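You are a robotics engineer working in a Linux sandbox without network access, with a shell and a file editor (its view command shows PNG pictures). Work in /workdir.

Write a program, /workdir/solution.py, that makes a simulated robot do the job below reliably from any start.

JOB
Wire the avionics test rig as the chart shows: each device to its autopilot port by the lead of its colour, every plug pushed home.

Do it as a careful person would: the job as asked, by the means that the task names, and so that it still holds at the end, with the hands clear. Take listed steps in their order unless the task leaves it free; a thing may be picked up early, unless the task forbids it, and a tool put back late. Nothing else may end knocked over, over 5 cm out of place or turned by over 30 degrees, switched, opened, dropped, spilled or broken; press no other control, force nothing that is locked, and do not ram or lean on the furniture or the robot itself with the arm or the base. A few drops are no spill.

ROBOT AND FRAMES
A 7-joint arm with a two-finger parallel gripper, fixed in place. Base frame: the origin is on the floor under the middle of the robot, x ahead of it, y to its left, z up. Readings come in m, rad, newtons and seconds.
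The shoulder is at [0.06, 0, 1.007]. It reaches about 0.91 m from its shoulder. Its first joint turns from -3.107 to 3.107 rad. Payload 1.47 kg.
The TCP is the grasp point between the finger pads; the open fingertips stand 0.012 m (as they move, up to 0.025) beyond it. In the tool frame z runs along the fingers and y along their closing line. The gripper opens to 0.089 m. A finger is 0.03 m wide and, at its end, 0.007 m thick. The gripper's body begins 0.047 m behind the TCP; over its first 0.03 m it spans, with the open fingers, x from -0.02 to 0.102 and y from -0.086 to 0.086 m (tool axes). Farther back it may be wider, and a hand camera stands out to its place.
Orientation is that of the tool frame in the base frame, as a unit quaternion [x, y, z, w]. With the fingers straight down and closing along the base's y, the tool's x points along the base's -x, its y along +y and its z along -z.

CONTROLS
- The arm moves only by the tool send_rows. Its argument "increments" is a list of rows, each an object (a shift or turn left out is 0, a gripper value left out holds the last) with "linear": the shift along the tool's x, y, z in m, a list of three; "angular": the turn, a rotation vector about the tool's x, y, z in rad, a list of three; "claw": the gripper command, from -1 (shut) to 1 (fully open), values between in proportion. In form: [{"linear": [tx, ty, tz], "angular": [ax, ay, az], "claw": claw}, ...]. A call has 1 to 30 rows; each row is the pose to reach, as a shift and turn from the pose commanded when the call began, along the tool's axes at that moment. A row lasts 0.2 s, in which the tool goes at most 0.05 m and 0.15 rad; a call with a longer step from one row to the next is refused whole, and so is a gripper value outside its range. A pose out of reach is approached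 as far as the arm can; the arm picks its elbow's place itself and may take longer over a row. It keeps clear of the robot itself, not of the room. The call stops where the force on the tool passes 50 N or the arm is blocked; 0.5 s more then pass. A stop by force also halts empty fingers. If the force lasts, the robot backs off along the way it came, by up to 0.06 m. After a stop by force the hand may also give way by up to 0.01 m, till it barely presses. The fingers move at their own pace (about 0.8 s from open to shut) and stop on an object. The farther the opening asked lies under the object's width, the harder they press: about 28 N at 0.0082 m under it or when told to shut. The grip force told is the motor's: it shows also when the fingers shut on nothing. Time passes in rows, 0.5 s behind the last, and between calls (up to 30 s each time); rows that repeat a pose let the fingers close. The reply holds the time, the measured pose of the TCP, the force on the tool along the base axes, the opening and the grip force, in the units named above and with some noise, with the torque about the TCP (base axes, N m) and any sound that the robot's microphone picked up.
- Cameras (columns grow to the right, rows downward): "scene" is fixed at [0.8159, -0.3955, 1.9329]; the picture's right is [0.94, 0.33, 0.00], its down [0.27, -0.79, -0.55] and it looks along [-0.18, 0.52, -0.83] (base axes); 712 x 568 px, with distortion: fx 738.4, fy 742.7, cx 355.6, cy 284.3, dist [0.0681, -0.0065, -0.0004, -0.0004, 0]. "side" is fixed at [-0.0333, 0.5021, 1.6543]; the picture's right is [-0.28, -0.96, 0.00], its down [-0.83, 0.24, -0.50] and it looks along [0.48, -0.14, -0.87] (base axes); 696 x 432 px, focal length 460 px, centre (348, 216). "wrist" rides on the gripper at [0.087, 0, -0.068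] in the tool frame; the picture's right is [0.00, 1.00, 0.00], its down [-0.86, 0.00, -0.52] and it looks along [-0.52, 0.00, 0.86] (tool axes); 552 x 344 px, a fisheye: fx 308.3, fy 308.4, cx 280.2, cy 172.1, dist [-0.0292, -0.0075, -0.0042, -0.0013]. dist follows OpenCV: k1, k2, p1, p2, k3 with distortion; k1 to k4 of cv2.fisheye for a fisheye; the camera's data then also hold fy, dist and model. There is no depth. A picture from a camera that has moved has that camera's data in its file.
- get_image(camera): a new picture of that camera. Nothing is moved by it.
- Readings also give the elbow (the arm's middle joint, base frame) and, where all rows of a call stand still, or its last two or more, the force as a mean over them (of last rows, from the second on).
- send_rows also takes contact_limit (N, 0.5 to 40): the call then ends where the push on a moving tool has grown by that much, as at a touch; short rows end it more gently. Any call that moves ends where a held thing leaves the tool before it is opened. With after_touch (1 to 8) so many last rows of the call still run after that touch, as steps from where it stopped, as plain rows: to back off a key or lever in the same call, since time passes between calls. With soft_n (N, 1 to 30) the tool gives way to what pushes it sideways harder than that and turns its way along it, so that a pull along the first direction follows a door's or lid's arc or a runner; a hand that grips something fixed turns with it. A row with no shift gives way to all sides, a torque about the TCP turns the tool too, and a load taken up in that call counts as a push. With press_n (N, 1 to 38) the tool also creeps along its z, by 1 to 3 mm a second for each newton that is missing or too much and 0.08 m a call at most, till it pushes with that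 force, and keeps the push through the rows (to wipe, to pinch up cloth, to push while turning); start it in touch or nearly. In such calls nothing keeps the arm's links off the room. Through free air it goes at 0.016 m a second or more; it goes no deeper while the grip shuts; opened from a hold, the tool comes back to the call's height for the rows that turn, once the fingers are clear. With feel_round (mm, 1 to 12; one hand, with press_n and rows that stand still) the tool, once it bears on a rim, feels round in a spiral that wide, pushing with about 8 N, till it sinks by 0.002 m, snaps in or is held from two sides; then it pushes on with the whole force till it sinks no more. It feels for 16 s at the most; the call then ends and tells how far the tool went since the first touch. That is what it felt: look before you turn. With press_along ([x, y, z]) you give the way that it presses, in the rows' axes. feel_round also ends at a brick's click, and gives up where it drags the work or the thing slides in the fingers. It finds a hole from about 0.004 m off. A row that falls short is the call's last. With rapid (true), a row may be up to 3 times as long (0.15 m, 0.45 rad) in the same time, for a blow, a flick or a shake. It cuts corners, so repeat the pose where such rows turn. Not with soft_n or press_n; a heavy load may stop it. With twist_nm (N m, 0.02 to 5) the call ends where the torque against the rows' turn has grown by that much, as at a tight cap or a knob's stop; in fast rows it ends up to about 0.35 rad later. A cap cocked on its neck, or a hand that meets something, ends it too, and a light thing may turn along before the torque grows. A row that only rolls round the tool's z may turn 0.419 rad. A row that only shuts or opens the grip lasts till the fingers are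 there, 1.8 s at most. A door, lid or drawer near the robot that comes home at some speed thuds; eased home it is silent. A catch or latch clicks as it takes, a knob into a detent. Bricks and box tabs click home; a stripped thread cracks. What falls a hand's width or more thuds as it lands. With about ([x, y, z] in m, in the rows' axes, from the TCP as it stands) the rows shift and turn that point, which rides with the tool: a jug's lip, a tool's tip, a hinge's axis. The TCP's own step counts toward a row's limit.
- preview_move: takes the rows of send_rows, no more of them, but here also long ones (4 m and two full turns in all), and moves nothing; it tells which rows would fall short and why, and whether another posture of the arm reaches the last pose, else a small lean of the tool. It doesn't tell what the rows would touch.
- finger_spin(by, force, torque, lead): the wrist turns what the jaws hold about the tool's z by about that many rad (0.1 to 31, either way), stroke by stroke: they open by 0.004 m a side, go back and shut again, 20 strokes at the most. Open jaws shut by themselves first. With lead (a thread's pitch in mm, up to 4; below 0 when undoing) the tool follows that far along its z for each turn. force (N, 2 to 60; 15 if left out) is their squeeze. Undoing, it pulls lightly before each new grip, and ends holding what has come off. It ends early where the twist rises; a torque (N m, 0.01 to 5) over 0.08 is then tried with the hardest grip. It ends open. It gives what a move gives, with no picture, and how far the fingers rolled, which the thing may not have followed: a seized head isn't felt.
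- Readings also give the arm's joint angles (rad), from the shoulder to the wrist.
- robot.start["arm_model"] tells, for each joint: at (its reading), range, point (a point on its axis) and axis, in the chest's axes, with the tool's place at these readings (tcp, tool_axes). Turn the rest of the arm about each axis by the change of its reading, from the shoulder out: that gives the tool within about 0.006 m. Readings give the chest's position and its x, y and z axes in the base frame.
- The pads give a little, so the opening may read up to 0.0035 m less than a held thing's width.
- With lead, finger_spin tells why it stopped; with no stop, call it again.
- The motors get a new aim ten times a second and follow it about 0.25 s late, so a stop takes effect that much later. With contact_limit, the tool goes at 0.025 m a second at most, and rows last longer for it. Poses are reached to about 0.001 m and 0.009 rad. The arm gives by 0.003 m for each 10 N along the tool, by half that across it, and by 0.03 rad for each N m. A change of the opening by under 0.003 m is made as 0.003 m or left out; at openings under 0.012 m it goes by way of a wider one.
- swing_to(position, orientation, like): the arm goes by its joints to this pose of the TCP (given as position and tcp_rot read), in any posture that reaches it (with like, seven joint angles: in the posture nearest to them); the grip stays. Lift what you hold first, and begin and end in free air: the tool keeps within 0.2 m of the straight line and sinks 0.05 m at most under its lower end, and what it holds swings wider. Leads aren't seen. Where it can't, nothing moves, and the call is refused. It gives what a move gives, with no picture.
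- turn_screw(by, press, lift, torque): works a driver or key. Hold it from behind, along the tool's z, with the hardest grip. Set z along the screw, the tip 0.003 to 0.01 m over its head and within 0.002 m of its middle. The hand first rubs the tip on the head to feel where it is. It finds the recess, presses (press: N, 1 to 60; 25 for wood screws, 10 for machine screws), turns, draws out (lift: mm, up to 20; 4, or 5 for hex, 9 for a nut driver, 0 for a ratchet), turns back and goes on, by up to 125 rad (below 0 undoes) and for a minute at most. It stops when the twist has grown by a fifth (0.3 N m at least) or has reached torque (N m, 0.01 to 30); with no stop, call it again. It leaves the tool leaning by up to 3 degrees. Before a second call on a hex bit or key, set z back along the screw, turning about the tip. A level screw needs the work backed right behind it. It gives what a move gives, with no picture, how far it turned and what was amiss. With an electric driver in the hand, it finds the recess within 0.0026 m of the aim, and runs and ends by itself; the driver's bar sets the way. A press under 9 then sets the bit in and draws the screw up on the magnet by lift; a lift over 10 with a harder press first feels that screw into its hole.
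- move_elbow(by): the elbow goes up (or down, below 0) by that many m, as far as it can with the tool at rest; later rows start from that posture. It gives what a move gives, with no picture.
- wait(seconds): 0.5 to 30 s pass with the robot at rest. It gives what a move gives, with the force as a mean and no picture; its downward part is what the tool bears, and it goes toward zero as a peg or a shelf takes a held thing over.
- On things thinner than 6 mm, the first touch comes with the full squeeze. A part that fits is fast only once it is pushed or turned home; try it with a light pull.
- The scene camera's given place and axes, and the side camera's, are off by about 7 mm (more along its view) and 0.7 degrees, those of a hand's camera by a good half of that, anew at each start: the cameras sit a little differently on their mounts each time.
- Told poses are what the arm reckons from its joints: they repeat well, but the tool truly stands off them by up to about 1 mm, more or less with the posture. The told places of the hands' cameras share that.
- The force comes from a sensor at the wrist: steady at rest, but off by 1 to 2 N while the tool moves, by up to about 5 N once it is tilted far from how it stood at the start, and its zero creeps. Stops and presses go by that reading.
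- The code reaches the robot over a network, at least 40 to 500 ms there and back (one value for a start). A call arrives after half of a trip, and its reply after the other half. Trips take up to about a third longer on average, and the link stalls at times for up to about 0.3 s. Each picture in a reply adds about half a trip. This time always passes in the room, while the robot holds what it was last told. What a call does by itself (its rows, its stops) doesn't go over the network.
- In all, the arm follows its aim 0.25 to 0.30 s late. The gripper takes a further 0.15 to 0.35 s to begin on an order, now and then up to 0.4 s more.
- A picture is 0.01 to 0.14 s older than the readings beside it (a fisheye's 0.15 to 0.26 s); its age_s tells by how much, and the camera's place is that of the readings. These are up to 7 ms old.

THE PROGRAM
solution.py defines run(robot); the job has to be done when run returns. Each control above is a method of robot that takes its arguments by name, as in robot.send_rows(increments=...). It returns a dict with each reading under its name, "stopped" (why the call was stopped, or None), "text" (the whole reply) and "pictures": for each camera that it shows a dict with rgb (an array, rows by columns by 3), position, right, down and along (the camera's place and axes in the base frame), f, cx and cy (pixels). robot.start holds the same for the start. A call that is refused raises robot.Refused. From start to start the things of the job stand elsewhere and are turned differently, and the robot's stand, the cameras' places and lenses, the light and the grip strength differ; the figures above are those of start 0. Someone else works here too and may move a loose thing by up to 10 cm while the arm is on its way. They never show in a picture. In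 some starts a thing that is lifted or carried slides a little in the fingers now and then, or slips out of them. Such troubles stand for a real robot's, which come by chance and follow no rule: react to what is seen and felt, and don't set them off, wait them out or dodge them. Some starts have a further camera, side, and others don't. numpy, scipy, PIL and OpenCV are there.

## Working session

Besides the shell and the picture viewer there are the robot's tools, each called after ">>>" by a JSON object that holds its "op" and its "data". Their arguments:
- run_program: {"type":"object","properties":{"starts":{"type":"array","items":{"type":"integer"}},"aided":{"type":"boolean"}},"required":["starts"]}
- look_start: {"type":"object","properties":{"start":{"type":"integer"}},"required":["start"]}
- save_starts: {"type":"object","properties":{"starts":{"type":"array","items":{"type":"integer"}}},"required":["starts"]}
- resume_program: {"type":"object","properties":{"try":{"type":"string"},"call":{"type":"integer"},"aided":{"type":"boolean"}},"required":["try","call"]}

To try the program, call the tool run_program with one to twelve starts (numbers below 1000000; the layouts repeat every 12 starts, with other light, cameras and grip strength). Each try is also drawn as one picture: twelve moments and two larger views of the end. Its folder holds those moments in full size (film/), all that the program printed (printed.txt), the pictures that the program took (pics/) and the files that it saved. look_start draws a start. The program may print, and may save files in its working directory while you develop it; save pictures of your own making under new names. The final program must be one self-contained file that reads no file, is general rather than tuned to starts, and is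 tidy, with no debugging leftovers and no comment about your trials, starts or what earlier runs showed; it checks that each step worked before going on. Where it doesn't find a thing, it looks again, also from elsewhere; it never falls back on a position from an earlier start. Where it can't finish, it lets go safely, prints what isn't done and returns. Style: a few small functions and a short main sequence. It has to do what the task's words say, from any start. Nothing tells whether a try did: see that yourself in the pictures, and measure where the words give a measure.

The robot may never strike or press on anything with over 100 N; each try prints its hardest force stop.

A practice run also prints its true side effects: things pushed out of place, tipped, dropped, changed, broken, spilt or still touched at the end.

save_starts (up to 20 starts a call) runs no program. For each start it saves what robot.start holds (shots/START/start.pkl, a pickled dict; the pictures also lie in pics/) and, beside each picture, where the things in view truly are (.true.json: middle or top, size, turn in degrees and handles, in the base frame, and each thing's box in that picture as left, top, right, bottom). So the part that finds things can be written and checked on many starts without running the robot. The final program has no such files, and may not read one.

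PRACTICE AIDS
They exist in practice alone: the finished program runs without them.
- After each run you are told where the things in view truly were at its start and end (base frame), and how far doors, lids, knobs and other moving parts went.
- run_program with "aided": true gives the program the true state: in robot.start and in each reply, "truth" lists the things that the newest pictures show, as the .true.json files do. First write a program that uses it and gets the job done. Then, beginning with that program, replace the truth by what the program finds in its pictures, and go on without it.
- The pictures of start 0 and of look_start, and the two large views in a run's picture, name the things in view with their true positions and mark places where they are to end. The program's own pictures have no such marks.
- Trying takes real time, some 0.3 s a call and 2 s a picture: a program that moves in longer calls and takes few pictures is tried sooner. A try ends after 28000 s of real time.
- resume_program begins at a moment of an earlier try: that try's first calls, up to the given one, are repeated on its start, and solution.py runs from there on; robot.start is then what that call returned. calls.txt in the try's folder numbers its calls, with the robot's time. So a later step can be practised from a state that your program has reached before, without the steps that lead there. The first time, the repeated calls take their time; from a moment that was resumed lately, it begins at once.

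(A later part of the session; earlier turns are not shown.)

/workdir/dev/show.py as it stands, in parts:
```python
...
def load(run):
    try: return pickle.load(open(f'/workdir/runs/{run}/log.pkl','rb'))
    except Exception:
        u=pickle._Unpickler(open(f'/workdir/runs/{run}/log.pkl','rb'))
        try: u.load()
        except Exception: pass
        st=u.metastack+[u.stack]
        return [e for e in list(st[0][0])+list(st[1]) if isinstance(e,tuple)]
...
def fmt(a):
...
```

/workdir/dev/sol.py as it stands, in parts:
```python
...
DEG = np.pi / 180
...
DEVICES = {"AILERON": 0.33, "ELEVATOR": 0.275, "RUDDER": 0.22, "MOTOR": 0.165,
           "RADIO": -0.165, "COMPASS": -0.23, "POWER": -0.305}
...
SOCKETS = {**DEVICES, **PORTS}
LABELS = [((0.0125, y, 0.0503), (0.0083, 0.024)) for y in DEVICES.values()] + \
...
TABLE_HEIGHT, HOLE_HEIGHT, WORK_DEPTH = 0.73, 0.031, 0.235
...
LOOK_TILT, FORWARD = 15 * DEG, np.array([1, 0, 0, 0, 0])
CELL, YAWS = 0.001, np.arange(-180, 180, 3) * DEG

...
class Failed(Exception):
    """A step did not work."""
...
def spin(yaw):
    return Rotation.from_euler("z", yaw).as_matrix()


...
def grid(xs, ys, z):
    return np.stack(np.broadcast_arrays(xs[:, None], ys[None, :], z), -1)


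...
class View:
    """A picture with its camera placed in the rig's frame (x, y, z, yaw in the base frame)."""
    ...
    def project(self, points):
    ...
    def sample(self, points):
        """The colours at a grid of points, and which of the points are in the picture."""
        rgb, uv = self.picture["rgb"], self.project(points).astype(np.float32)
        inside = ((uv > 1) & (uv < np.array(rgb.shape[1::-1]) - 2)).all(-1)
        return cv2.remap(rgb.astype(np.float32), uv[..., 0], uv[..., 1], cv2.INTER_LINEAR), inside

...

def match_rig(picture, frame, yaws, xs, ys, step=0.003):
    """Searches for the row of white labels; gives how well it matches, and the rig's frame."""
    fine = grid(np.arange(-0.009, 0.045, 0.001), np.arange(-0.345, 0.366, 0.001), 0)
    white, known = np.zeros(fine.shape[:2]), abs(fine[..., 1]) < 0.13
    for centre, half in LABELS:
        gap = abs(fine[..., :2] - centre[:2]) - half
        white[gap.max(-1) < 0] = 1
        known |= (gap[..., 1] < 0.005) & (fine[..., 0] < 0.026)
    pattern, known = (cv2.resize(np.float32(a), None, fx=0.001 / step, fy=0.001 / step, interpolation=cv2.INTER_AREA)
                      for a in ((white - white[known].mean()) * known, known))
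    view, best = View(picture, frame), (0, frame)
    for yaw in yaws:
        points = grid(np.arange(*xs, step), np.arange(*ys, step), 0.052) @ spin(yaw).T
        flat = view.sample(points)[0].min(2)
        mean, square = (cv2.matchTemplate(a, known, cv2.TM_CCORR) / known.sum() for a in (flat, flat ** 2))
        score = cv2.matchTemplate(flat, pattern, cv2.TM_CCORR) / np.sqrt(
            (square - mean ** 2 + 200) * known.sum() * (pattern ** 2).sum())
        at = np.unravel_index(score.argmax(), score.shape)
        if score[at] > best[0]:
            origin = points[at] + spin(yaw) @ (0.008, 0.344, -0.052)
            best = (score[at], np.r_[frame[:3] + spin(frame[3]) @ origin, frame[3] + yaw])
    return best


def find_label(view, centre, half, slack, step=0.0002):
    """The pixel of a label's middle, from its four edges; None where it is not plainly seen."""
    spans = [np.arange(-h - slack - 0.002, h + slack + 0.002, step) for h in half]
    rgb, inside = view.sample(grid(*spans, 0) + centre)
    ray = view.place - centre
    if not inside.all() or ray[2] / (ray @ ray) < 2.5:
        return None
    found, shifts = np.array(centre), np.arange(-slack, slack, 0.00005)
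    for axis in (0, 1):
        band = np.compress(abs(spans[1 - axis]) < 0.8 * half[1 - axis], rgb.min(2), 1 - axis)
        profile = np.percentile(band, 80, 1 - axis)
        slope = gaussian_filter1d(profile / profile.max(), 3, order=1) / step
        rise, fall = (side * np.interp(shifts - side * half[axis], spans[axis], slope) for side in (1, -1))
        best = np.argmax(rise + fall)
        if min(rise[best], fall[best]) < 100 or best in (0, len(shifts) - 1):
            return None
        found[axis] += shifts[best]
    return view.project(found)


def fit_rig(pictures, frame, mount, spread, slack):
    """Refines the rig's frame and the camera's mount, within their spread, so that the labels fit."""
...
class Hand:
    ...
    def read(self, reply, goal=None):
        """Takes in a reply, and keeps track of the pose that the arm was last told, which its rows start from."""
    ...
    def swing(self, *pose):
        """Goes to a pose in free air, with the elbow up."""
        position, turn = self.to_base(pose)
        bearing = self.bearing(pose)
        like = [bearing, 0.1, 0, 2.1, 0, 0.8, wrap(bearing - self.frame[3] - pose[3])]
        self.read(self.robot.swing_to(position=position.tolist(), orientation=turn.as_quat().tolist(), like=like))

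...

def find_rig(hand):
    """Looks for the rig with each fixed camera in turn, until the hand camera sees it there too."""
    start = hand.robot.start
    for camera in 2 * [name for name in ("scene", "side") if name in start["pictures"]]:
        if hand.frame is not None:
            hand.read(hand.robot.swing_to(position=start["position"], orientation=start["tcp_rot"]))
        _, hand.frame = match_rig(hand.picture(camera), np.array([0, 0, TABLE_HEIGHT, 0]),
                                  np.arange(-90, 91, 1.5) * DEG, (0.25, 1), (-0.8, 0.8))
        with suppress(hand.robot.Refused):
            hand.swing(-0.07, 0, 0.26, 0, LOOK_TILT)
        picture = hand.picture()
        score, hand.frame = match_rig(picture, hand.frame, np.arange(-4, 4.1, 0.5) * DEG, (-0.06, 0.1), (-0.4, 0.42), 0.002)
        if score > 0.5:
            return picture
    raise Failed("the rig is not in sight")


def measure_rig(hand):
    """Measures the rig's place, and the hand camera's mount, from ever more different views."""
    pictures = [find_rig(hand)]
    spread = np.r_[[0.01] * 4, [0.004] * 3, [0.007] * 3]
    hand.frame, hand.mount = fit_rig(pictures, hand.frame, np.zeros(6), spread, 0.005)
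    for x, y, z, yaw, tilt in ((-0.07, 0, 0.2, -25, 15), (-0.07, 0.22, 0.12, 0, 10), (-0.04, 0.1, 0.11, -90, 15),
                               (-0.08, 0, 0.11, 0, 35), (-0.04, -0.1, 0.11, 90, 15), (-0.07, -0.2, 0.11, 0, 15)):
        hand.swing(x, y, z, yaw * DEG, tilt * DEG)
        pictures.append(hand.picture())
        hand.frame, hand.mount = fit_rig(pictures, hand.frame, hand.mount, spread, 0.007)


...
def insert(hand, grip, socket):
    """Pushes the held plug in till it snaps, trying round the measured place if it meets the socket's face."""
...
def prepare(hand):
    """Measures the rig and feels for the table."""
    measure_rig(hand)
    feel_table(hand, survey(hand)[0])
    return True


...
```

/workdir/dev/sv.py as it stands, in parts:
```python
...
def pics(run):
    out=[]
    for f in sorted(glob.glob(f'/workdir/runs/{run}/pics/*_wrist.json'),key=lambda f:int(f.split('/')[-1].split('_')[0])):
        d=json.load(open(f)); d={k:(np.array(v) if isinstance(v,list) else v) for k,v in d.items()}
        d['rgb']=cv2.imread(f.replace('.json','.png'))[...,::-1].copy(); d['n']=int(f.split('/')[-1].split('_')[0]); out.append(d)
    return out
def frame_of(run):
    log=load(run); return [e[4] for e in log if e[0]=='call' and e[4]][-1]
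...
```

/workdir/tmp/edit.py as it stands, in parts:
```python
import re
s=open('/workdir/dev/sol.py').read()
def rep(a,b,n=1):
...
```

```bash
cd /workdir; python dev/show.py 013_start26 | cut -c1-200 | head -30; ls runs/013_start26/pics; python dev/brief.py 013_start33 | cut -c1-230; python dev/sv.py tmp/b.png 2 013_start33 5 21
```

```text
> measure_rig 
000_scene.json
000_scene.png
000_side.json
000_side.png
000_wrist.json
000_wrist.png
002_scene.json
002_scene.png
006_wrist.json
006_wrist.png
010_scene.json
010_scene.png
014_wrist.json
014_wrist.png
018_scene.json
018_scene.png
022_wrist.json
022_wrist.png
=== 013_start33 [0.7087 -0.0332 0.7294 0.0012] [0.0001 0.0033 0.0039 -0.0101 0.0017 0.0009] floor 0.2 z 729.6
43 72s ELEVATOR y(-44,-34,78°,1.42) c0 S0 w16.1 pull-55,365 h-2.2,1.6,0.1 p-0 [snap x-19]
65 130s COMPASS g(-65,65,-105°,1.48) c0 S0 w16.1 pull-95,-350 h-0.7,0.8,-1.3 p3 [snap x-20]
90 194s 7 g(-60,19,75°,1.49) c29 E-9 w26.0 down g(-56,55,75°,1.49) c21 S0 !take:at the green plug w26.0@108
121 249s 7 g(-56,54,78°,1.50) c35 E-3 w26.0 down g(-60,-22,60°,1.50) c2 S-6 w16.1 pull-80,-108 h-1.2,1.3,0.2 p-0 [snap x-26]
151 311s POWER r(-110,59,-87°,1.46) c7 S0 w16.3 pull-165,-305 h-0.9,1.1,-0.3 p0 [snap x-20] P38
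171 368s 3 y(-90,17,-45°,1.44) c0 S0 w16.1 pull-80,36 h1.2,1.2,0.0 p-0 [snap x-22]
189 401s RADIO b(-105,-56,-33°,1.49) c1 S0 w16.1 pull-95,-255 h-0.2,1.2,-0.3 p0 [snap x-22]
207 444s 6 r(-139,-37,66°,1.49) c75 E-9 !pick_up:plug is hemmed in w88.8@210
215 456s 6 r(-138,-37,66°,1.48) c70 E-9 !take:at the red plug w36.3@221
228 480s 6 r(-138,-36,69°,1.49) c80 E-9 !take:at the red plug w36.3@234
241 503s 6 r(-138,-36,69°,1.49) c92 E-6 !take:at the red plug w36.1@247
254 526s 6 r(-138,-36,69°,1.49) c122 E-9 !take:at the red plug w35.7@260
267 551s AILERON o(-162,-61,81°,1.43) c10 S0 w16.1 pull-65,330 h-3.2,1.0,0.9 p6 [snap x-16]
286 603s 1 o(-136,22,-93°,1.40) c66 E9 w26.0 down o(-122,72,-87°,1.43) c7 S0 w16.1 pull-80,108 h0.9,1.2,-0.0 p0 [snap x-22]
316 663s 6 r(-41,-10,72°,1.45) c55 S-6 w16.1 pull-80,-72 h-5.3,1.1,4.4 p-20 [snap x-29]
334 698s 4 b(-96,101,-174°,1.40) c28 S0 w16.1 pull-80,0 !carry:blue lead is caught w16.1@344 down
354 752s 4 b(-115,13,-45°,1.35) c32 E3 !take:at the blue plug w35.7@360
367 776s RUDDER p(-200,-35,93°,1.47) c0 S0 w16.1 pull-125,310 h-1.9,1.5,-0.1 p-0 [snap x-20]
386 832s 2 p(-145,-48,-102°,1.47) c0 S0 w16.1 pull-80,72 h0.5,1.1,-0.0 p0 [snap x-22]
404 869s 4 b(-112,14,-42°,1.34) c7 S-6 !take:right in the fingers w13.1@411
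418 892s 4 b(-110,15,-33°,1.32) c30 S0 !take:right in the fingers w13.1@425
432 914s 4 b(-109,16,-36°,1.31) c32 S-6 !take:right in the fingers w12.9@439
446 937s 5 w(-154,30,-93°,1.52) c0 S0 w16.1 pull-155,-36 h1.3,1.2,-0.0 p0 [snap x-22]
464 976s MOTOR w(-174,253,90°,1.49) c0 S0 w16.1 pull-80,165 h-2.0,1.0,-0.3 p0 [snap x-17] P38
483 1017s 4 b(-108,17,-33°,1.13) c62 S-13 !take:right in the fingers w13.1@490
497 1039s 4 b(-113,16,-39°,1.35) c61 E0 !take:at the blue plug w36.3@503
510 1062s 4 b(-117,17,-48°,1.33) c62 S0 !take:right in the fingers w13.1@517
524 1085s 4 b(-117,18,-48°,1.33) c65 S-6 !take:right in the fingers w13.1@531
538 1108s 4 b(-119,16,-51°,1.32) c80 E-3 !take:at the blue plug w36.3@544
551 1131s 4 b(-118,16,-57°,1.35) c87 E-6 !take:at the blue plug w36.3@557
564 1154s 4 b(-118,16,-60°,1.35) c93 E6 !take:at the blue plug w35.7@570
577 1177s 4 b(-118,17,-60°,1.36) c94 S0 !take:right in the fingers w13.1@584
591 1200s 4 b(-119,14,-60°,1.32) c97 S-6 !take:right in the fingers w12.9@598
605 1223s 4 b(-120,13,-60°,1.33) c113 E-9 !take:at the blue plug w36.3@611
618 1247s 4 b(-119,15,-63°,1.32) c119 E9 !take:at the blue plug w36.3@624
631 1270s 4 b(-119,16,-63°,1.35) c124 S0 !take:right in the fingers w13.1@638
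645 1294s 4 b(-121,14,-63°,1.31) c126 S-6 !take:right in the fingers w12.9@652
659 1317s 4 b(-123,13,-66°,1.32) c140 S12 !take:right in the fingers w13.6@666
673 1344s 4 b(-123,13,-66°,1.32) c148 S18 !take:right in the fingers w12.9@680
687 1368s 4 b(-124,13,-66°,1.31) c153 S0 !take:right in the fingers w13.1@694Traceback (most recent call last):
  File "/workdir/dev/show.py", line 33, in <module>
    fr=fm[0]
       ~~^^^
TypeError: 'NoneType' object is not subscriptable
```

View /workdir/tmp/b.png

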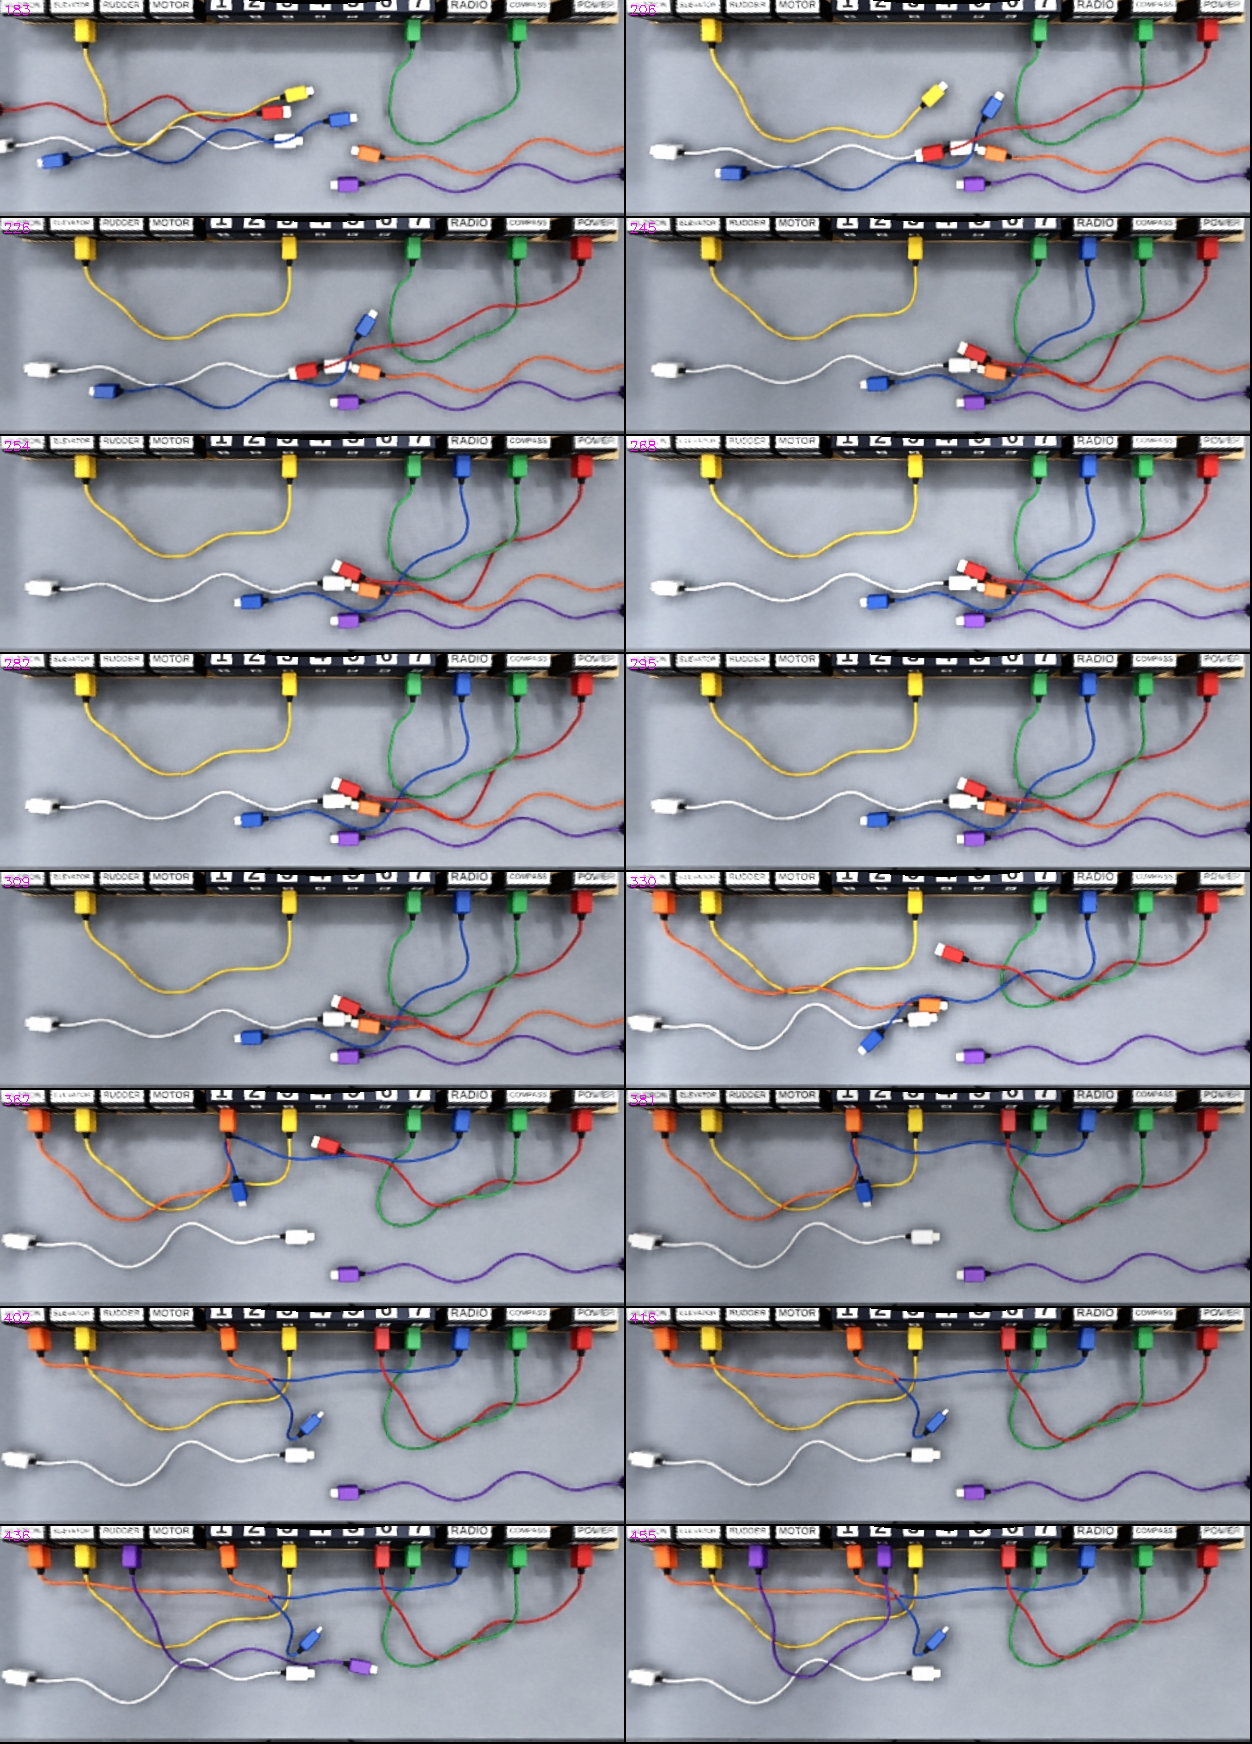

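```bash
cd /workdir; cat > dev/t24.py <<'E'
import sys; sys.path.insert(0,'/workdir/dev')
from sv import *
log=load('013_start26')
for e in log:
    if e[0] in('out','err') : print(e[0],e[1],fmt(e[2]))
p=[p for p in pics('013_start26') if p['n']==6][0]
fr=[e[2][1] for e in log if e[0]=='out' and e[1]=='match_rig'][1]
v=View(p,fr)
im=cv2.resize(p['rgb'],None,fx=2.3,fy=2.3,interpolation=cv2.INTER_CUBIC)
for c,h in LABELS:
    u=v.project(np.array(c)); cv2.circle(im,tuple(int(a) for a in u*2.3),3,(255,0,255),-1); ray=v.place-c
    print(np.round(c,3),find_label(v,c,h,0.005),round(ray[2]/(ray@ray),2))
cv2.imwrite('tmp/c.png',im[...,::-1])
E
python dev/t24.py
```

```text
out match_rig 0.5197 [0.4528 -0.1022 0.7300 0.0262]
out match_rig 0.5176 [0.4648 -0.0702 0.7300 0.0000]
err fit_rig the rig's labels are not where they were
err measure_rig the rig's labels are not where they were
out match_rig 0.5182 [0.4528 -0.1022 0.7300 0.0262]
out match_rig 0.5145 [0.4648 -0.0702 0.7300 0.0000]
err fit_rig the rig's labels are not where they were
err measure_rig the rig's labels are not where they were
out match_rig 0.5179 [0.4528 -0.1022 0.7300 0.0262]
out match_rig 0.5103 [0.4648 -0.0702 0.7300 0.0000]
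err fit_rig the rig's labels are not where they were
err measure_rig the rig's labels are not where they were
[0.012 0.33  0.05 ] None 1.35
[0.012 0.275 0.05 ] None 1.63
[0.012 0.22  0.05 ] None 1.95
[0.012 0.165 0.05 ] None 2.33
[ 0.012 -0.165  0.05 ] None 2.77
[ 0.012 -0.23   0.05 ] None 2.31
[ 0.012 -0.305  0.05 ] None 1.81
[0.017 0.108 0.055] None 2.76
[0.017 0.072 0.055] None 3.0
[0.017 0.036 0.055] None 3.2
[0.017 0.    0.055] None 3.33
[ 0.017 -0.036  0.055] None 3.37
[ 0.017 -0.072  0.055] None 3.31
[ 0.017 -0.108  0.055] None 3.15
```

View /workdir/tmp/c.png

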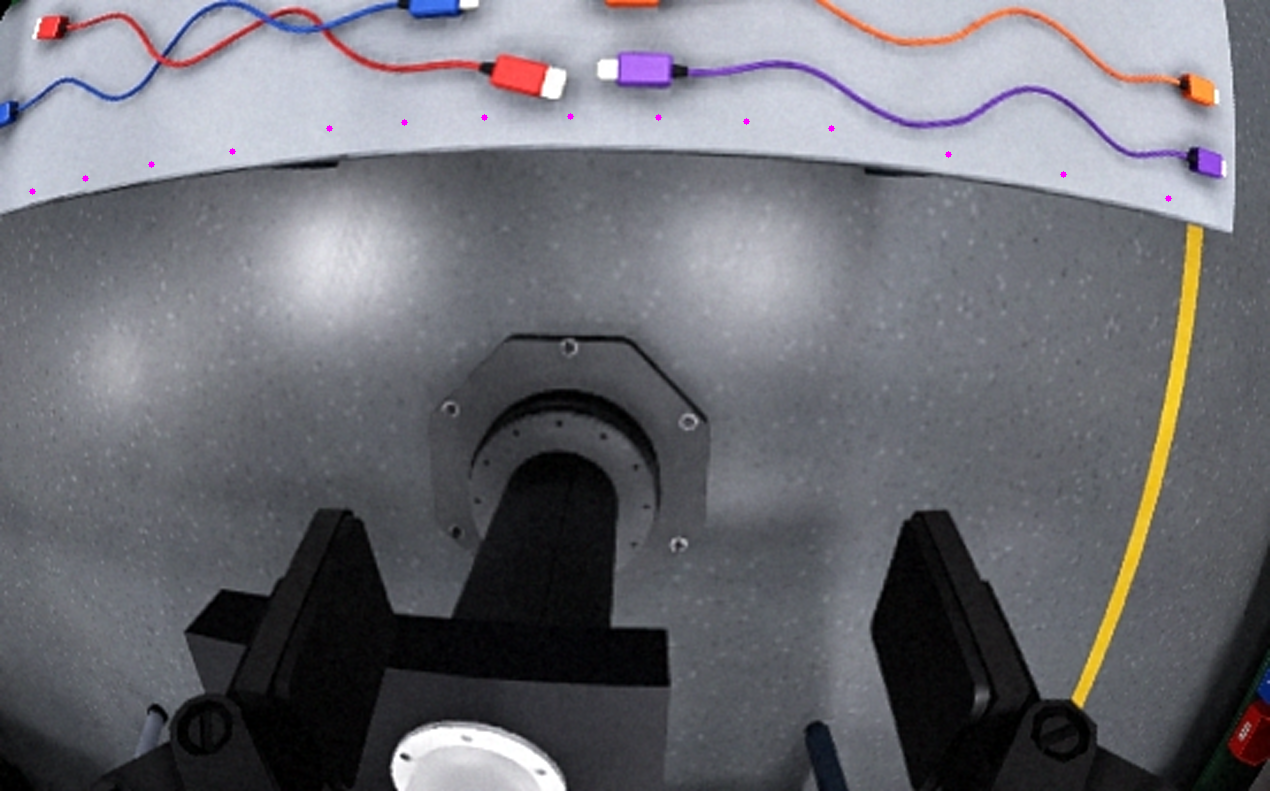

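```bash
cd /workdir; ls shots | tr '\n' ' '; ls shots/0 shots/0/pics; python -c "
import json;d=json.load(open([f for f in __import__('glob').glob('shots/0/pics/*scene.true.json')][0]));print(str(d)[:1500])"
```

```text
0 1 10 11 12 13 14 15 16 17 18 19 2 3 4 5 6 7 8 9 shots/0:
pics
start.pkl

shots/0/pics:
000_scene.json
000_scene.png
000_scene.true.json
000_side.json
000_side.png
000_side.true.json
000_wrist.json
000_wrist.png
000_wrist.true.json
{'time_s': 0.0, 'things': [{'name': 'orange lead', 'centre': [0.664, 0.128, 0.732], 'corners': [[0.555, 0.244, 0.736], [0.771, 0.011, 0.736], [0.771, 0.011, 0.736], [0.555, 0.244, 0.736]], 'top_z': 0.736, 'box': [342, 333, 421, 487]}, {'name': 'orange plug', 'centre': [0.542, 0.259, 0.736], 'size': [0.016, 0.013, 0.042], 'yaw': 43.0, 'tilt': 90, 'foot_top_z': [0.73, 0.743], 'box': [332, 315, 344, 335]}, {'name': 'orange plug', 'centre': [0.785, -0.004, 0.736], 'size': [0.016, 0.013, 0.042], 'yaw': -137.0, 'tilt': 90, 'foot_top_z': [0.73, 0.743], 'box': [419, 486, 436, 512]}, {'name': 'yellow lead', 'centre': [0.671, 0.258, 0.732], 'corners': [[0.763, 0.128, 0.736], [0.763, 0.128, 0.736], [0.579, 0.387, 0.736], [0.579, 0.387, 0.736]], 'top_z': 0.736, 'box': [377, 276, 435, 421]}, {'name': 'yellow plug', 'centre': [0.568, 0.404, 0.736], 'size': [0.016, 0.013, 0.042], 'yaw': 35.0, 'tilt': 90, 'foot_top_z': [0.73, 0.743], 'box': [369, 259, 380, 277]}, {'name': 'yellow plug', 'centre': [0.775, 0.112, 0.736], 'size': [0.016, 0.013, 0.042], 'yaw': -145.0, 'tilt': 90, 'foot_top_z': [0.73, 0.743], 'box': [432, 421, 446, 445]}, {'name': 'purple lead', 'centre': [0.618, 0.115, 0.732], 'corners': [[0.507, 0.23, 0.736], [0.727, 0.0, 0.736], [0.727, 0.0, 0.736], [0.507, 0.23, 0.736]], 'top_z': 0.736, 'box': [315, 333, 394, 484]}, {'name':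 'purple plug', 'centre': [0.493, 0.244, 0.736], 'size': [0.016, 0.013, 0.042], 'yaw': 44.0, 'tilt': 90, 'foot_top_z': [0.73, 0.743], 'box': [305, 315, 31
```

View /workdir/runs/013_start26/pics/002_scene.png

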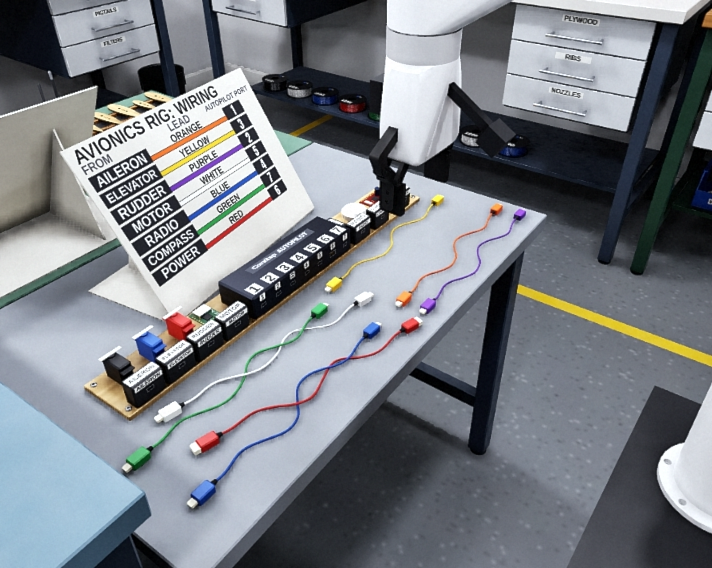

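>>> {"op": "save_starts", "data": {"starts": [600000,600001,600002,600003,600004,600005,600006,600007,600008,600009,600010,600011,600012,600013,600014,600015,600016,600017,600018,600019]}}

```text
shots/600000: start.pkl, pics/000_scene.true.json, pics/000_wrist.true.json, pics/000_side.true.json
shots/600001: start.pkl, pics/000_scene.true.json, pics/000_wrist.true.json, pics/000_side.true.json
shots/600002: start.pkl, pics/000_scene.true.json, pics/000_wrist.true.json, pics/000_side.true.json
shots/600003: start.pkl, pics/000_scene.true.json, pics/000_wrist.true.json, pics/000_side.true.json
shots/600004: start.pkl, pics/000_scene.true.json, pics/000_wrist.true.json, pics/000_side.true.json
shots/600005: start.pkl, pics/000_scene.true.json, pics/000_wrist.true.json, pics/000_side.true.json
shots/600006: start.pkl, pics/000_scene.true.json, pics/000_wrist.true.json, pics/000_side.true.json
shots/600007: start.pkl, pics/000_scene.true.json, pics/000_wrist.true.json, pics/000_side.true.json
shots/600008: start.pkl, pics/000_scene.true.json, pics/000_wrist.true.json, pics/000_side.true.json
shots/600009: start.pkl, pics/000_scene.true.json, pics/000_wrist.true.json, pics/000_side.true.json
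shots/600010: start.pkl, pics/000_scene.true.json, pics/000_wrist.true.json, pics/000_side.true.json
shots/600011: start.pkl, pics/000_scene.true.json, pics/000_wrist.true.json, pics/000_side.true.json
shots/600012: start.pkl, pics/000_scene.true.json, pics/000_wrist.true.json, pics/000_side.true.json
shots/600013: start.pkl, pics/000_scene.true.json, pics/000_wrist.true.json, pics/000_side.true.json
shots/600014: start.pkl, pics/000_scene.true.json, pics/000_wrist.true.json, pics/000_side.true.json
shots/600015: start.pkl, pics/000_scene.true.json, pics/000_wrist.true.json, pics/000_side.true.json
shots/600016: start.pkl, pics/000_scene.true.json, pics/000_wrist.true.json, pics/000_side.true.json
shots/600017: start.pkl, pics/000_scene.true.json, pics/000_wrist.true.json, pics/000_side.true.json
shots/600018: start.pkl, pics/000_scene.true.json, pics/000_wrist.true.json, pics/000_side.true.json
shots/600019: start.pkl, pics/000_scene.true.json, pics/000_wrist.true.json, pics/000_side.true.json
```

```bash
cd /workdir; cat > dev/t25.py <<'E'
import sys,glob,json,os; sys.path.insert(0,'/workdir/dev')
from sv import *
TRUE={n%12:frame_of('012_start%d'%n)[0] for n in range(12,24)}
def scores(picture, frame, yaws, xs, ys, mode, step=0.003):
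    fine = grid(np.arange(-0.009, 0.045, 0.001), np.arange(-0.345, 0.366, 0.001), 0)
    white, known = np.zeros(fine.shape[:2]), abs(fine[..., 1]) < 0.13
    for centre, half in LABELS:
        gap = abs(fine[..., :2] - centre[:2]) - half
        white[gap.max(-1) < 0] = 1
        known |= (gap[..., 1] < 0.005) & (fine[..., 0] < 0.026)
    pattern, known = (cv2.resize(np.float32(a), None, fx=0.001 / step, fy=0.001 / step, interpolation=cv2.INTER_AREA)
                      for a in ((white - white[known].mean()) * known, known))
    view=View(picture, frame); out=[]
    for yaw in yaws:
        points = grid(np.arange(*xs, step), np.arange(*ys, step), 0.052) @ spin(yaw).T
        flat = view.sample(points)[0].min(2)
        if mode==1: flat=cv2.morphologyEx(flat,cv2.MORPH_TOPHAT,np.ones((int(0.03/step),int(0.056/step))))
        if mode==2: flat=cv2.morphologyEx(flat,cv2.MORPH_TOPHAT,np.ones((1,int(0.066/step))))
        if mode==3: flat=flat-cv2.blur(flat,(1,int(0.05/step)))
        mean, square = (cv2.matchTemplate(a, known, cv2.TM_CCORR) / known.sum() for a in (flat, flat ** 2))
        score = cv2.matchTemplate(flat, pattern, cv2.TM_CCORR) / np.sqrt((square - mean ** 2 + 200) * known.sum() * (pattern ** 2).sum())
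        o=points[:score.shape[0],:score.shape[1]]+spin(yaw)@(0.008,0.344,-0.052)
        out.append((yaw,score,o))
    return out
if __name__=='__main__':
  items=[(int(d),f'shots/{d}/pics') for d in os.listdir('shots')]+[(n,f'runs/013_start{n}/pics') for n in range(24,36)]
  for mode in map(int,sys.argv[1:]):
    rows=[]
    for n,d in sorted(items):
      for cam in ('scene','side'):
        if not os.path.exists(f'{d}/000_{cam}.json'): continue
        p={k:(np.array(v) if isinstance(v,list) else v) for k,v in json.load(open(f'{d}/000_{cam}.json')).items()}
        p['rgb']=cv2.imread(f'{d}/000_{cam}.png')[...,::-1].copy()
        if n==0 and 0: continue
        tr=TRUE[n%12]; good=bad=0
        for yaw,sc,o in scores(p,np.array([0,0,TABLE_HEIGHT,0]),np.arange(-90,91,1.5)*DEG,(0.25,1),(-0.8,0.8),mode):
            ok=(np.linalg.norm(o[...,:2]-tr[:2],axis=-1)<0.05)&(abs(yaw-tr[3])<4*DEG)
            good=max(good,(sc*ok).max()); bad=max(bad,(sc*~ok).max())
        rows.append((good-bad,n,cam,good,bad))
    for cam in('scene','side'):
        r=sorted(x for x in rows if x[2]==cam); print(mode,cam,len(r),'wrong',sum(x[0]<0 for x in r),'median %.2f'%r[len(r)//2][0],' '.join('%d:%.2f/%.2f'%(x[1],x[3],x[4]) for x in r[:7]),flush=True)
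E
(python dev/t25.py 0 2 > tmp/g1.txt & python dev/t25.py 1 3 > tmp/g2.txt; wait); cat tmp/g1.txt tmp/g2.txt
```

```text
Still running in the background as job /tmp/bash_jobs.1000/92afc423ab2e (pid 5752).
```

```bash
cd /workdir; cat > dev/land.py <<'E'
import sys,os; sys.path.insert(0,'/workdir/dev')
from show import *
rows=[]
for run in sorted(os.listdir('runs')):
    if run[:3] not in('010','012','013') : continue
    log=load(run); pend=None
    for e in log:
        if e[0]=='in' and e[1]=='plan_pull': a=e[2]
        if e[0]=='out' and e[1]=='plan_pull' and a[3]:
            r=e[2] if len(e[2])==2 else e[2][1][:2]; pend=(a[1]['plug'],a[2],a[3],r)
        if e[0]=='err': pend=None
        if e[0]=='out' and e[1]=='survey' and pend:
            pl,s,o,(lane,far)=pend; pend=None; t=e[2][0] if len(e[2])==2 and isinstance(e[2][0],list) and len(e[2][0])==2 and isinstance(e[2][0][0],list) else e[2]
            c=[p for p in t[0] if p['colour']==pl['colour']]
            if c and s in DEVICES: rows.append((run[-7:],pl['colour'],pl['x'],o['x'],lane,far,SOCKETS[s],c[0]['x'],c[0]['y'],c[0]['yaw'],o['y']))
pickle.dump(rows,open('tmp/land.pkl','wb')); print(len(rows))
E
python dev/land.py
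```

```text
170
```

```bash
cd /workdir; cat tmp/g1.txt tmp/g2.txt; python - <<'E'
import pickle,numpy as np
R=pickle.load(open('tmp/land.pkl','rb'))
for col in('red','orange','yellow','green','blue','purple'):
    r=[x for x in R if x[1]==col]; A=np.array([x[2:] for x in r])*1e3
    px,ox,lane,far,goal,x,y,yaw,oy=A.T; side=np.sign(goal); bey=abs(far-goal)
    mx=0.62*lane+0.38*ox-18*(bey<50); my=goal-side*np.minimum(np.sqrt(315**2-(mx+60)**2),360-bey)
    print(col,len(r),'dx %.0f±%.0f'%(np.median(x-mx),np.std(x-mx)),'dy %.0f±%.0f'%(np.median(side*(y-my)),np.std(y-my)))
    if col in('red',): 
        for k in np.argsort(lane): print('   ',r[k][0],'plug %.0f other %.0f lane %.0f bey %.0f pred %.0f,%.0f real %.0f,%.0f yaw %.0f'%(px[k],ox[k],lane[k],bey[k],mx[k],my[k],x[k],y[k],yaw[k]/17.45))
E
```

```text
0 scene 52 wrong 1 median 0.15 26:0.49/0.52 4:0.54/0.53 16:0.56/0.52 14:0.53/0.49 600007:0.52/0.47 29:0.65/0.57 600004:0.58/0.50
0 side 52 wrong 0 median 0.15 35:0.54/0.50 600008:0.51/0.45 6:0.58/0.51 600001:0.57/0.49 8:0.62/0.53 600002:0.59/0.50 600007:0.65/0.55
2 scene 52 wrong 0 median 0.15 600002:0.42/0.38 4:0.36/0.32 29:0.62/0.54 35:0.46/0.37 26:0.46/0.37 600014:0.46/0.37 16:0.48/0.38
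2 side 52 wrong 0 median 0.14 29:0.41/0.40 35:0.42/0.38 27:0.39/0.35 8:0.42/0.38 600005:0.40/0.35 4:0.40/0.34 33:0.48/0.42
1 scene 52 wrong 0 median 0.16 29:0.63/0.56 600001:0.57/0.49 26:0.48/0.40 16:0.51/0.40 600002:0.49/0.38 600007:0.50/0.39 4:0.47/0.36
1 side 52 wrong 1 median 0.15 600008:0.43/0.47 35:0.44/0.40 600002:0.50/0.43 33:0.60/0.53 8:0.56/0.48 600007:0.63/0.54 600005:0.54/0.43
3 scene 52 wrong 12 median 0.08 26:0.47/0.57 600002:0.50/0.57 600007:0.50/0.55 600019:0.47/0.52 16:0.49/0.53 17:0.51/0.55 18:0.51/0.55
3 side 52 wrong 10 median 0.08 600008:0.46/0.56 600002:0.52/0.60 600010:0.49/0.55 24:0.49/0.53 35:0.53/0.56 6:0.55/0.58 34:0.52/0.54
red 32 dx -4±15 dy 1±14
    _start5 plug -87 other -95 lane -175 bey 0 pred -163,-7 real -150,11 yaw 75
    start29 plug -88 other -95 lane -175 bey 0 pred -163,-7 real -156,7 yaw 72
    start17 plug -87 other -95 lane -165 bey 0 pred -156,-5 real -144,14 yaw 75
    _start9 plug -108 other -108 lane -165 bey 0 pred -161,-7 real -188,5 yaw 87
    start21 plug -109 other -107 lane -165 bey 0 pred -161,-7 real -161,19 yaw 99
    start33 plug -110 other -107 lane -165 bey 0 pred -161,-7 real -161,16 yaw 105
    start15 plug -84 other -35 lane -155 bey 0 pred -127,3 real -104,18 yaw 63
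    _start3 plug -86 other -35 lane -155 bey 0 pred -127,3 real -153,-9 yaw 84
    start27 plug -86 other -35 lane -155 bey 0 pred -127,3 real -124,20 yaw 69
    start22 plug -93 other 22 lane -145 bey 0 pred -100,8 real -99,12 yaw 78
    start35 plug -85 other -103 lane -145 bey 0 pred -147,-2 real -128,18 yaw 102
    start28 plug -109 other -107 lane -145 bey 0 pred -149,-3 real -150,11 yaw 72
    _start4 plug -109 other -108 lane -145 bey 0 pred -149,-3 real -147,9 yaw 75
    start16 plug -109 other -107 lane -145 bey 0 pred -149,-3 real -148,10 yaw 66
    start10 plug -92 other 22 lane -145 bey 0 pred -100,8 real -101,11 yaw 81
    start12 plug -121 other -62 lane -115 bey 60 pred -95,-5 real -97,-5 yaw 75
    _start0 plug -121 other -61 lane -115 bey 60 pred -94,-5 real -98,-6 yaw 69
    start24 plug -121 other -62 lane -115 bey 60 pred -95,-5 real -92,-6 yaw 72
    start23 plug -85 other -102 lane -105 bey 0 pred -122,4 real -128,-2 yaw 81
    start11 plug -85 other -102 lane -105 bey 0 pred -122,4 real -127,-4 yaw 78
    start30 plug -87 other -116 lane -95 bey 0 pred -121,4 real -140,-8 yaw 78
    _start6 plug -87 other -116 lane -85 bey 0 pred -115,5 real -124,-5 yaw 87
    start18 plug -87 other -115 lane -85 bey 0 pred -114,5 real -139,-5 yaw 78
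    _start7 plug -70 other 5 lane -75 bey 0 pred -63,10 real -94,-2 yaw 87
    start34 plug -59 other 23 lane -75 bey 0 pred -56,10 real -82,6 yaw 93
    _start8 plug -59 other -32 lane -65 bey 0 pred -70,10 real -93,-13 yaw 81
    start31 plug -70 other 4 lane -65 bey 0 pred -57,10 real -90,-3 yaw 84
    start20 plug -58 other -32 lane -65 bey 0 pred -70,10 real -95,-12 yaw 78
    start32 plug -58 other -32 lane -65 bey 0 pred -70,10 real -94,-12 yaw 81
    start19 plug -71 other 4 lane -65 bey 0 pred -57,10 real -89,-3 yaw 84
    start13 plug -87 other -87 lane -45 bey 0 pred -79,9 real -90,5 yaw 81
    start25 plug -92 other -87 lane -45 bey 0 pred -79,9 real -89,3 yaw 81
orange 27 dx -17±23 dy 6±15
yellow 30 dx -6±9 dy 4±7
green 32 dx 2±16 dy 5±12
blue 25 dx 0±16 dy 3±13
purple 24 dx 5±12 dy -10±20
```

```bash
cd /workdir; python - <<'E'
s=open('dev/sol.py').read()
def rep(a,b):
    global s
    assert s.count(a)==1,(s.count(a),a); s=s.replace(a,b)
i=s.index('def match_rig('); j=s.index('def find_label(')
s=s[:i]+'''def label_pattern(step):
    """Weights for the row of white labels on their dark boxes, and the part of the pattern that counts."""
    fine = grid(np.arange(-0.009, 0.045, CELL), np.arange(-0.345, 0.366, CELL), 0)
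    white, known = np.zeros(fine.shape[:2]), abs(fine[..., 1]) < 0.13
    for centre, half in LABELS:
        gap = abs(fine[..., :2] - centre[:2]) - half
        white[gap.max(-1) < 0] = 1
        known |= (gap[..., 1] < 0.005) & (fine[..., 0] < 0.026)
    return [cv2.resize(np.float32(a), None, fx=CELL / step, fy=CELL / step, interpolation=cv2.INTER_AREA)
            for a in ((white - white[known].mean()) * known, known)]


def match_rig(picture, frame, yaws, xs, ys, step):
    """Searches for the row of labels; gives the likely frames of the rig with their scores, the best first."""
    (pattern, known), view, matches = label_pattern(step), View(picture, frame), []
    for yaw in yaws:
        points = grid(np.arange(*xs, step), np.arange(*ys, step), 0.052) @ spin(yaw).T
        spots = cv2.morphologyEx(view.sample(points)[0].min(2), cv2.MORPH_TOPHAT, np.ones((1, int(0.066 / step))))
        mean, square = (cv2.matchTemplate(a, known, cv2.TM_CCORR) / known.sum() for a in (spots, spots ** 2))
        score = cv2.matchTemplate(spots, pattern, cv2.TM_CCORR) / np.sqrt(
            (square - mean ** 2 + 200) * known.sum() * (pattern ** 2).sum())
        for _ in range(3):
            i, j = np.unravel_index(score.argmax(), score.shape)
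            origin = points[i, j] + spin(yaw) @ (0.008, 0.344, -0.052)
            matches.append((score[i, j], np.r_[frame[:3] + spin(frame[3]) @ origin, frame[3] + yaw]))
            cv2.circle(score, (int(j), int(i)), int(0.08 / step), 0, -1)
    kept = []
    for score, found in sorted(matches, key=lambda match: -match[0]):
        if all(np.linalg.norm(found - other) > 0.08 for _, other in kept):
            kept.append((score, found))
    return kept


'''+s[j:]
i=s.index('def find_rig('); j=s.index('def measure_rig(')
s=s[:i]+'''def find_rig(hand):
    """Goes to the places where the fixed cameras seem to show the rig, till the hand camera sees it there."""
    guesses = [match_rig(picture, np.array([0, 0, TABLE_HEIGHT, 0]), np.arange(-90, 91, 1.5) * DEG, (0.25, 1), (-0.8, 0.8), 0.003)
               for camera, picture in hand.robot.start["pictures"].items() if camera != "wrist"]
    for _, hand.frame in [guess for rank in zip(*guesses) for guess in rank][:8]:
        with suppress(hand.robot.Refused):
            hand.swing(-0.07, 0, 0.35, 0, LOOK_TILT)
        score, hand.frame = match_rig(hand.picture(), hand.frame, np.arange(-6, 6.1, 0.5) * DEG, (-0.11, 0.15), (-0.48, 0.5), 0.002)[0]
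        if score > 0.55:
            return
    raise Failed("the rig is not in sight")


'''+s[j:]
rep('''    pictures = [find_rig(hand)]
    spread = np.r_[[0.01] * 4, [0.004] * 3, [0.007] * 3]
    hand.frame, hand.mount = fit_rig(pictures, hand.frame, np.zeros(6), spread, 0.005)
    for x, y, z, yaw, tilt in ((-0.07, 0, 0.2, -25, 15), (-0.07, 0.22, 0.12, 0, 10), (-0.04, 0.1, 0.11, -90, 15),
                               (-0.08, 0, 0.11, 0, 35), (-0.04, -0.1, 0.11, 90, 15), (-0.07, -0.2, 0.11, 0, 15)):
''','''    pictures, hand.mount, spread = [], np.zeros(6), np.r_[[0.01] * 4, [0.004] * 3, [0.007] * 3]
    for x, y, z, yaw, tilt in SIGHTINGS:
''')
rep('''CELL, YAWS =''','''SIGHTINGS = [(-0.07, 0, 0.26, 0, 15), (-0.07, 0, 0.2, -25, 15), (-0.07, 0.22, 0.12, 0, 10), (-0.04, 0.1, 0.11, -90, 15),
             (-0.08, 0, 0.11, 0, 35), (-0.04, -0.1, 0.11, 90, 15), (-0.07, -0.2, 0.11, 0, 15)]
CELL, YAWS =''')
rep('''    """Measures the rig and feels for the table."""
''','''    """Finds and measures the rig, and feels for the table."""
    find_rig(hand)
''')
open('dev/sol.py','w').write(s)
E
cat > dev/t26.py <<'E'
import sys,glob,json,os,time; sys.path.insert(0,'/workdir/dev')
from sv import *
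TRUE={n%12:frame_of('012_start%d'%n)[0] for n in range(12,24)}
if sys.argv[1]=='wrist':
    for run in ['013_start%d'%n for n in range(24,36)]+['012_start%d'%n for n in range(12,24)]:
        tr=TRUE[int(run[9:])%12]; P=pics(run); out=[]
        for p in [P[1]]+[p for p in P if p['n']>25 and View(p,tr).place[2]>0.3][:1]:
            m=match_rig(p,tr if '26' not in run else np.array([0.4528,-0.1022,0.73,0.026]),np.arange(-6,6.1,0.5)*DEG,(-0.11,0.15),(-0.48,0.5),0.002)
            out.append('%.2f/%.2f %s'%(m[0][0],m[1][0],np.round((m[0][1]-tr)*1e3)))
        print(run,*out,flush=True)
else:
    items=[(int(d),f'shots/{d}/pics') for d in os.listdir('shots')]+[(n,f'runs/013_start{n}/pics') for n in range(24,36)]; rows=[]
    for n,d in sorted(items):
      for cam in ('scene','side'):
        if not os.path.exists(f'{d}/000_{cam}.json'): continue
        p={k:(np.array(v) if isinstance(v,list) else v) for k,v in json.load(open(f'{d}/000_{cam}.json')).items()}
        p['rgb']=cv2.imread(f'{d}/000_{cam}.png')[...,::-1].copy(); tr=TRUE[n%12]; t=time.time()
        m=match_rig(p,np.array([0,0,TABLE_HEIGHT,0]),np.arange(-90,91,1.5)*DEG,(0.25,1),(-0.8,0.8),0.003)
        rows.append((m[0][0]-m[1][0],n,cam,np.round(np.r_[spin(-tr[3])@(m[0][1]-tr)[:3]*1e3,(m[0][1]-tr)[3]/DEG]),np.round(np.r_[spin(-tr[3])@(m[1][1]-tr)[:3]*1e3,(m[1][1]-tr)[3]/DEG])))
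    for r in sorted(rows,key=lambda r:r[0])[:10]: print('%.2f'%r[0],*r[1:])
    print(np.abs([r[3] for r in rows]).max(0),time.time()-t)
E
(python dev/t26.py wrist > tmp/g1.txt & python dev/t26.py fixed > tmp/g2.txt; wait); cat tmp/g1.txt tmp/g2.txt
```

```text
013_start24 0.77/0.50 [3. 0. 0. 9.] 0.71/0.45 [1. 1. 0. 9.]
013_start25 0.77/0.50 [-4.  1.  0.  0.] 0.75/0.47 [-4.  1.  0.  0.]
013_start26 0.37/0.36 [-186.  -17.    1.    8.]
013_start27 0.80/0.51 [ 6. -0.  0. -9.] 0.60/0.43 [ 8. -0.  0. -9.]
013_start28 0.75/0.49 [-0.  2.  0.  0.] 0.75/0.47 [-2.  2.  0. -9.]
013_start29 0.81/0.53 [-6.  2.  0.  9.] 0.79/0.49 [-6.  4.  0.  9.]
013_start30 0.81/0.56 [ 0. -3.  0.  0.] 0.78/0.50 [-1. -1.  0.  0.]
013_start31 0.78/0.54 [4. 1. 0. 0.] 0.77/0.48 [ 3. -0.  0.  0.]
013_start32 0.72/0.49 [-2. -2.  0.  0.] 0.71/0.48 [-4. -2.  0.  0.]
013_start33 0.82/0.51 [6. 4. 0. 0.] 0.71/0.47 [6. 4. 0. 0.]
013_start34 0.74/0.52 [-3.  0.  0. -9.] 0.72/0.50 [-4.  1.  0.  0.]
013_start35 0.73/0.50 [2. 0. 0. 9.] 0.72/0.47 [0. 0. 0. 9.]
012_start12 0.81/0.50 [1. 4. 0. 0.] 0.75/0.47 [1. 4. 0. 0.]
012_start13 0.78/0.53 [ 3. -3.  0.  0.] 0.77/0.49 [ 1. -4.  0.  0.]
012_start14 0.79/0.51 [-4.  2.  0.  0.] 0.76/0.45 [-4.  2.  0.  0.]
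012_start15 0.80/0.52 [-2.  2.  0.  0.] 0.79/0.48 [-2.  2.  0.  0.]
012_start16 0.77/0.49 [-0. -6.  0. -9.] 0.75/0.46 [ 0. -6.  0.  0.]
012_start17 0.66/0.49 [-2. -6.  0.  0.] 0.65/0.46 [-4. -6.  0.  0.]
012_start18 0.80/0.54 [-1. -4.  0.  9.] 0.75/0.50 [-3. -3.  0.  9.]
012_start19 0.83/0.54 [-3.  0.  0.  0.] 0.80/0.49 [-3.  0.  0.  0.]
012_start20 0.72/0.47 [-2. -0.  0.  0.] 0.73/0.46 [-2. -0.  0.  0.]
012_start21 0.73/0.49 [-0. -6.  0.  0.] 0.69/0.47 [-0. -6.  0.  0.]
012_start22 0.76/0.55 [-1. -1.  0.  9.] 0.74/0.53 [-3.  3.  0.  9.]
012_start23 0.81/0.52 [-4. -2.  0.  0.] 0.80/0.49 [-4. -2.  0.  0.]
0.03 600002 scene [-9.  5.  1. -0.] [-204.  -75.    1.    1.]
0.04 29 side [-15. -17.  -1.   0.] [-10. -17.  -1.  -6.]
0.04 4 scene [-0. 18. -1. -0.] [-249. -241.   -1.   -2.]
0.07 4 side [  1. -13.  -1.  -3.] [-21. -93.  -1.  -0.]
0.08 600008 side [-25.  -3.  -0.  -0.] [-259.  117.   -0.   -0.]
0.08 35 side [-12.  14.   0.  -1.] [  -9. -131.    0.    0.]
0.08 8 side [30. 38. -0. -2.] [29. 73. -0.  4.]
0.08 600005 side [-3. 16. -1.  0.] [-18. -65.  -1.   2.]
0.09 35 scene [9. 1. 0. 0.] [-232. -238.    0.   -3.]
0.09 600014 scene [ 18. -10.   1.  -0.] [-188.   -3.    1.    1.]
[30. 38.  2.  3.] 5.161444425582886
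```

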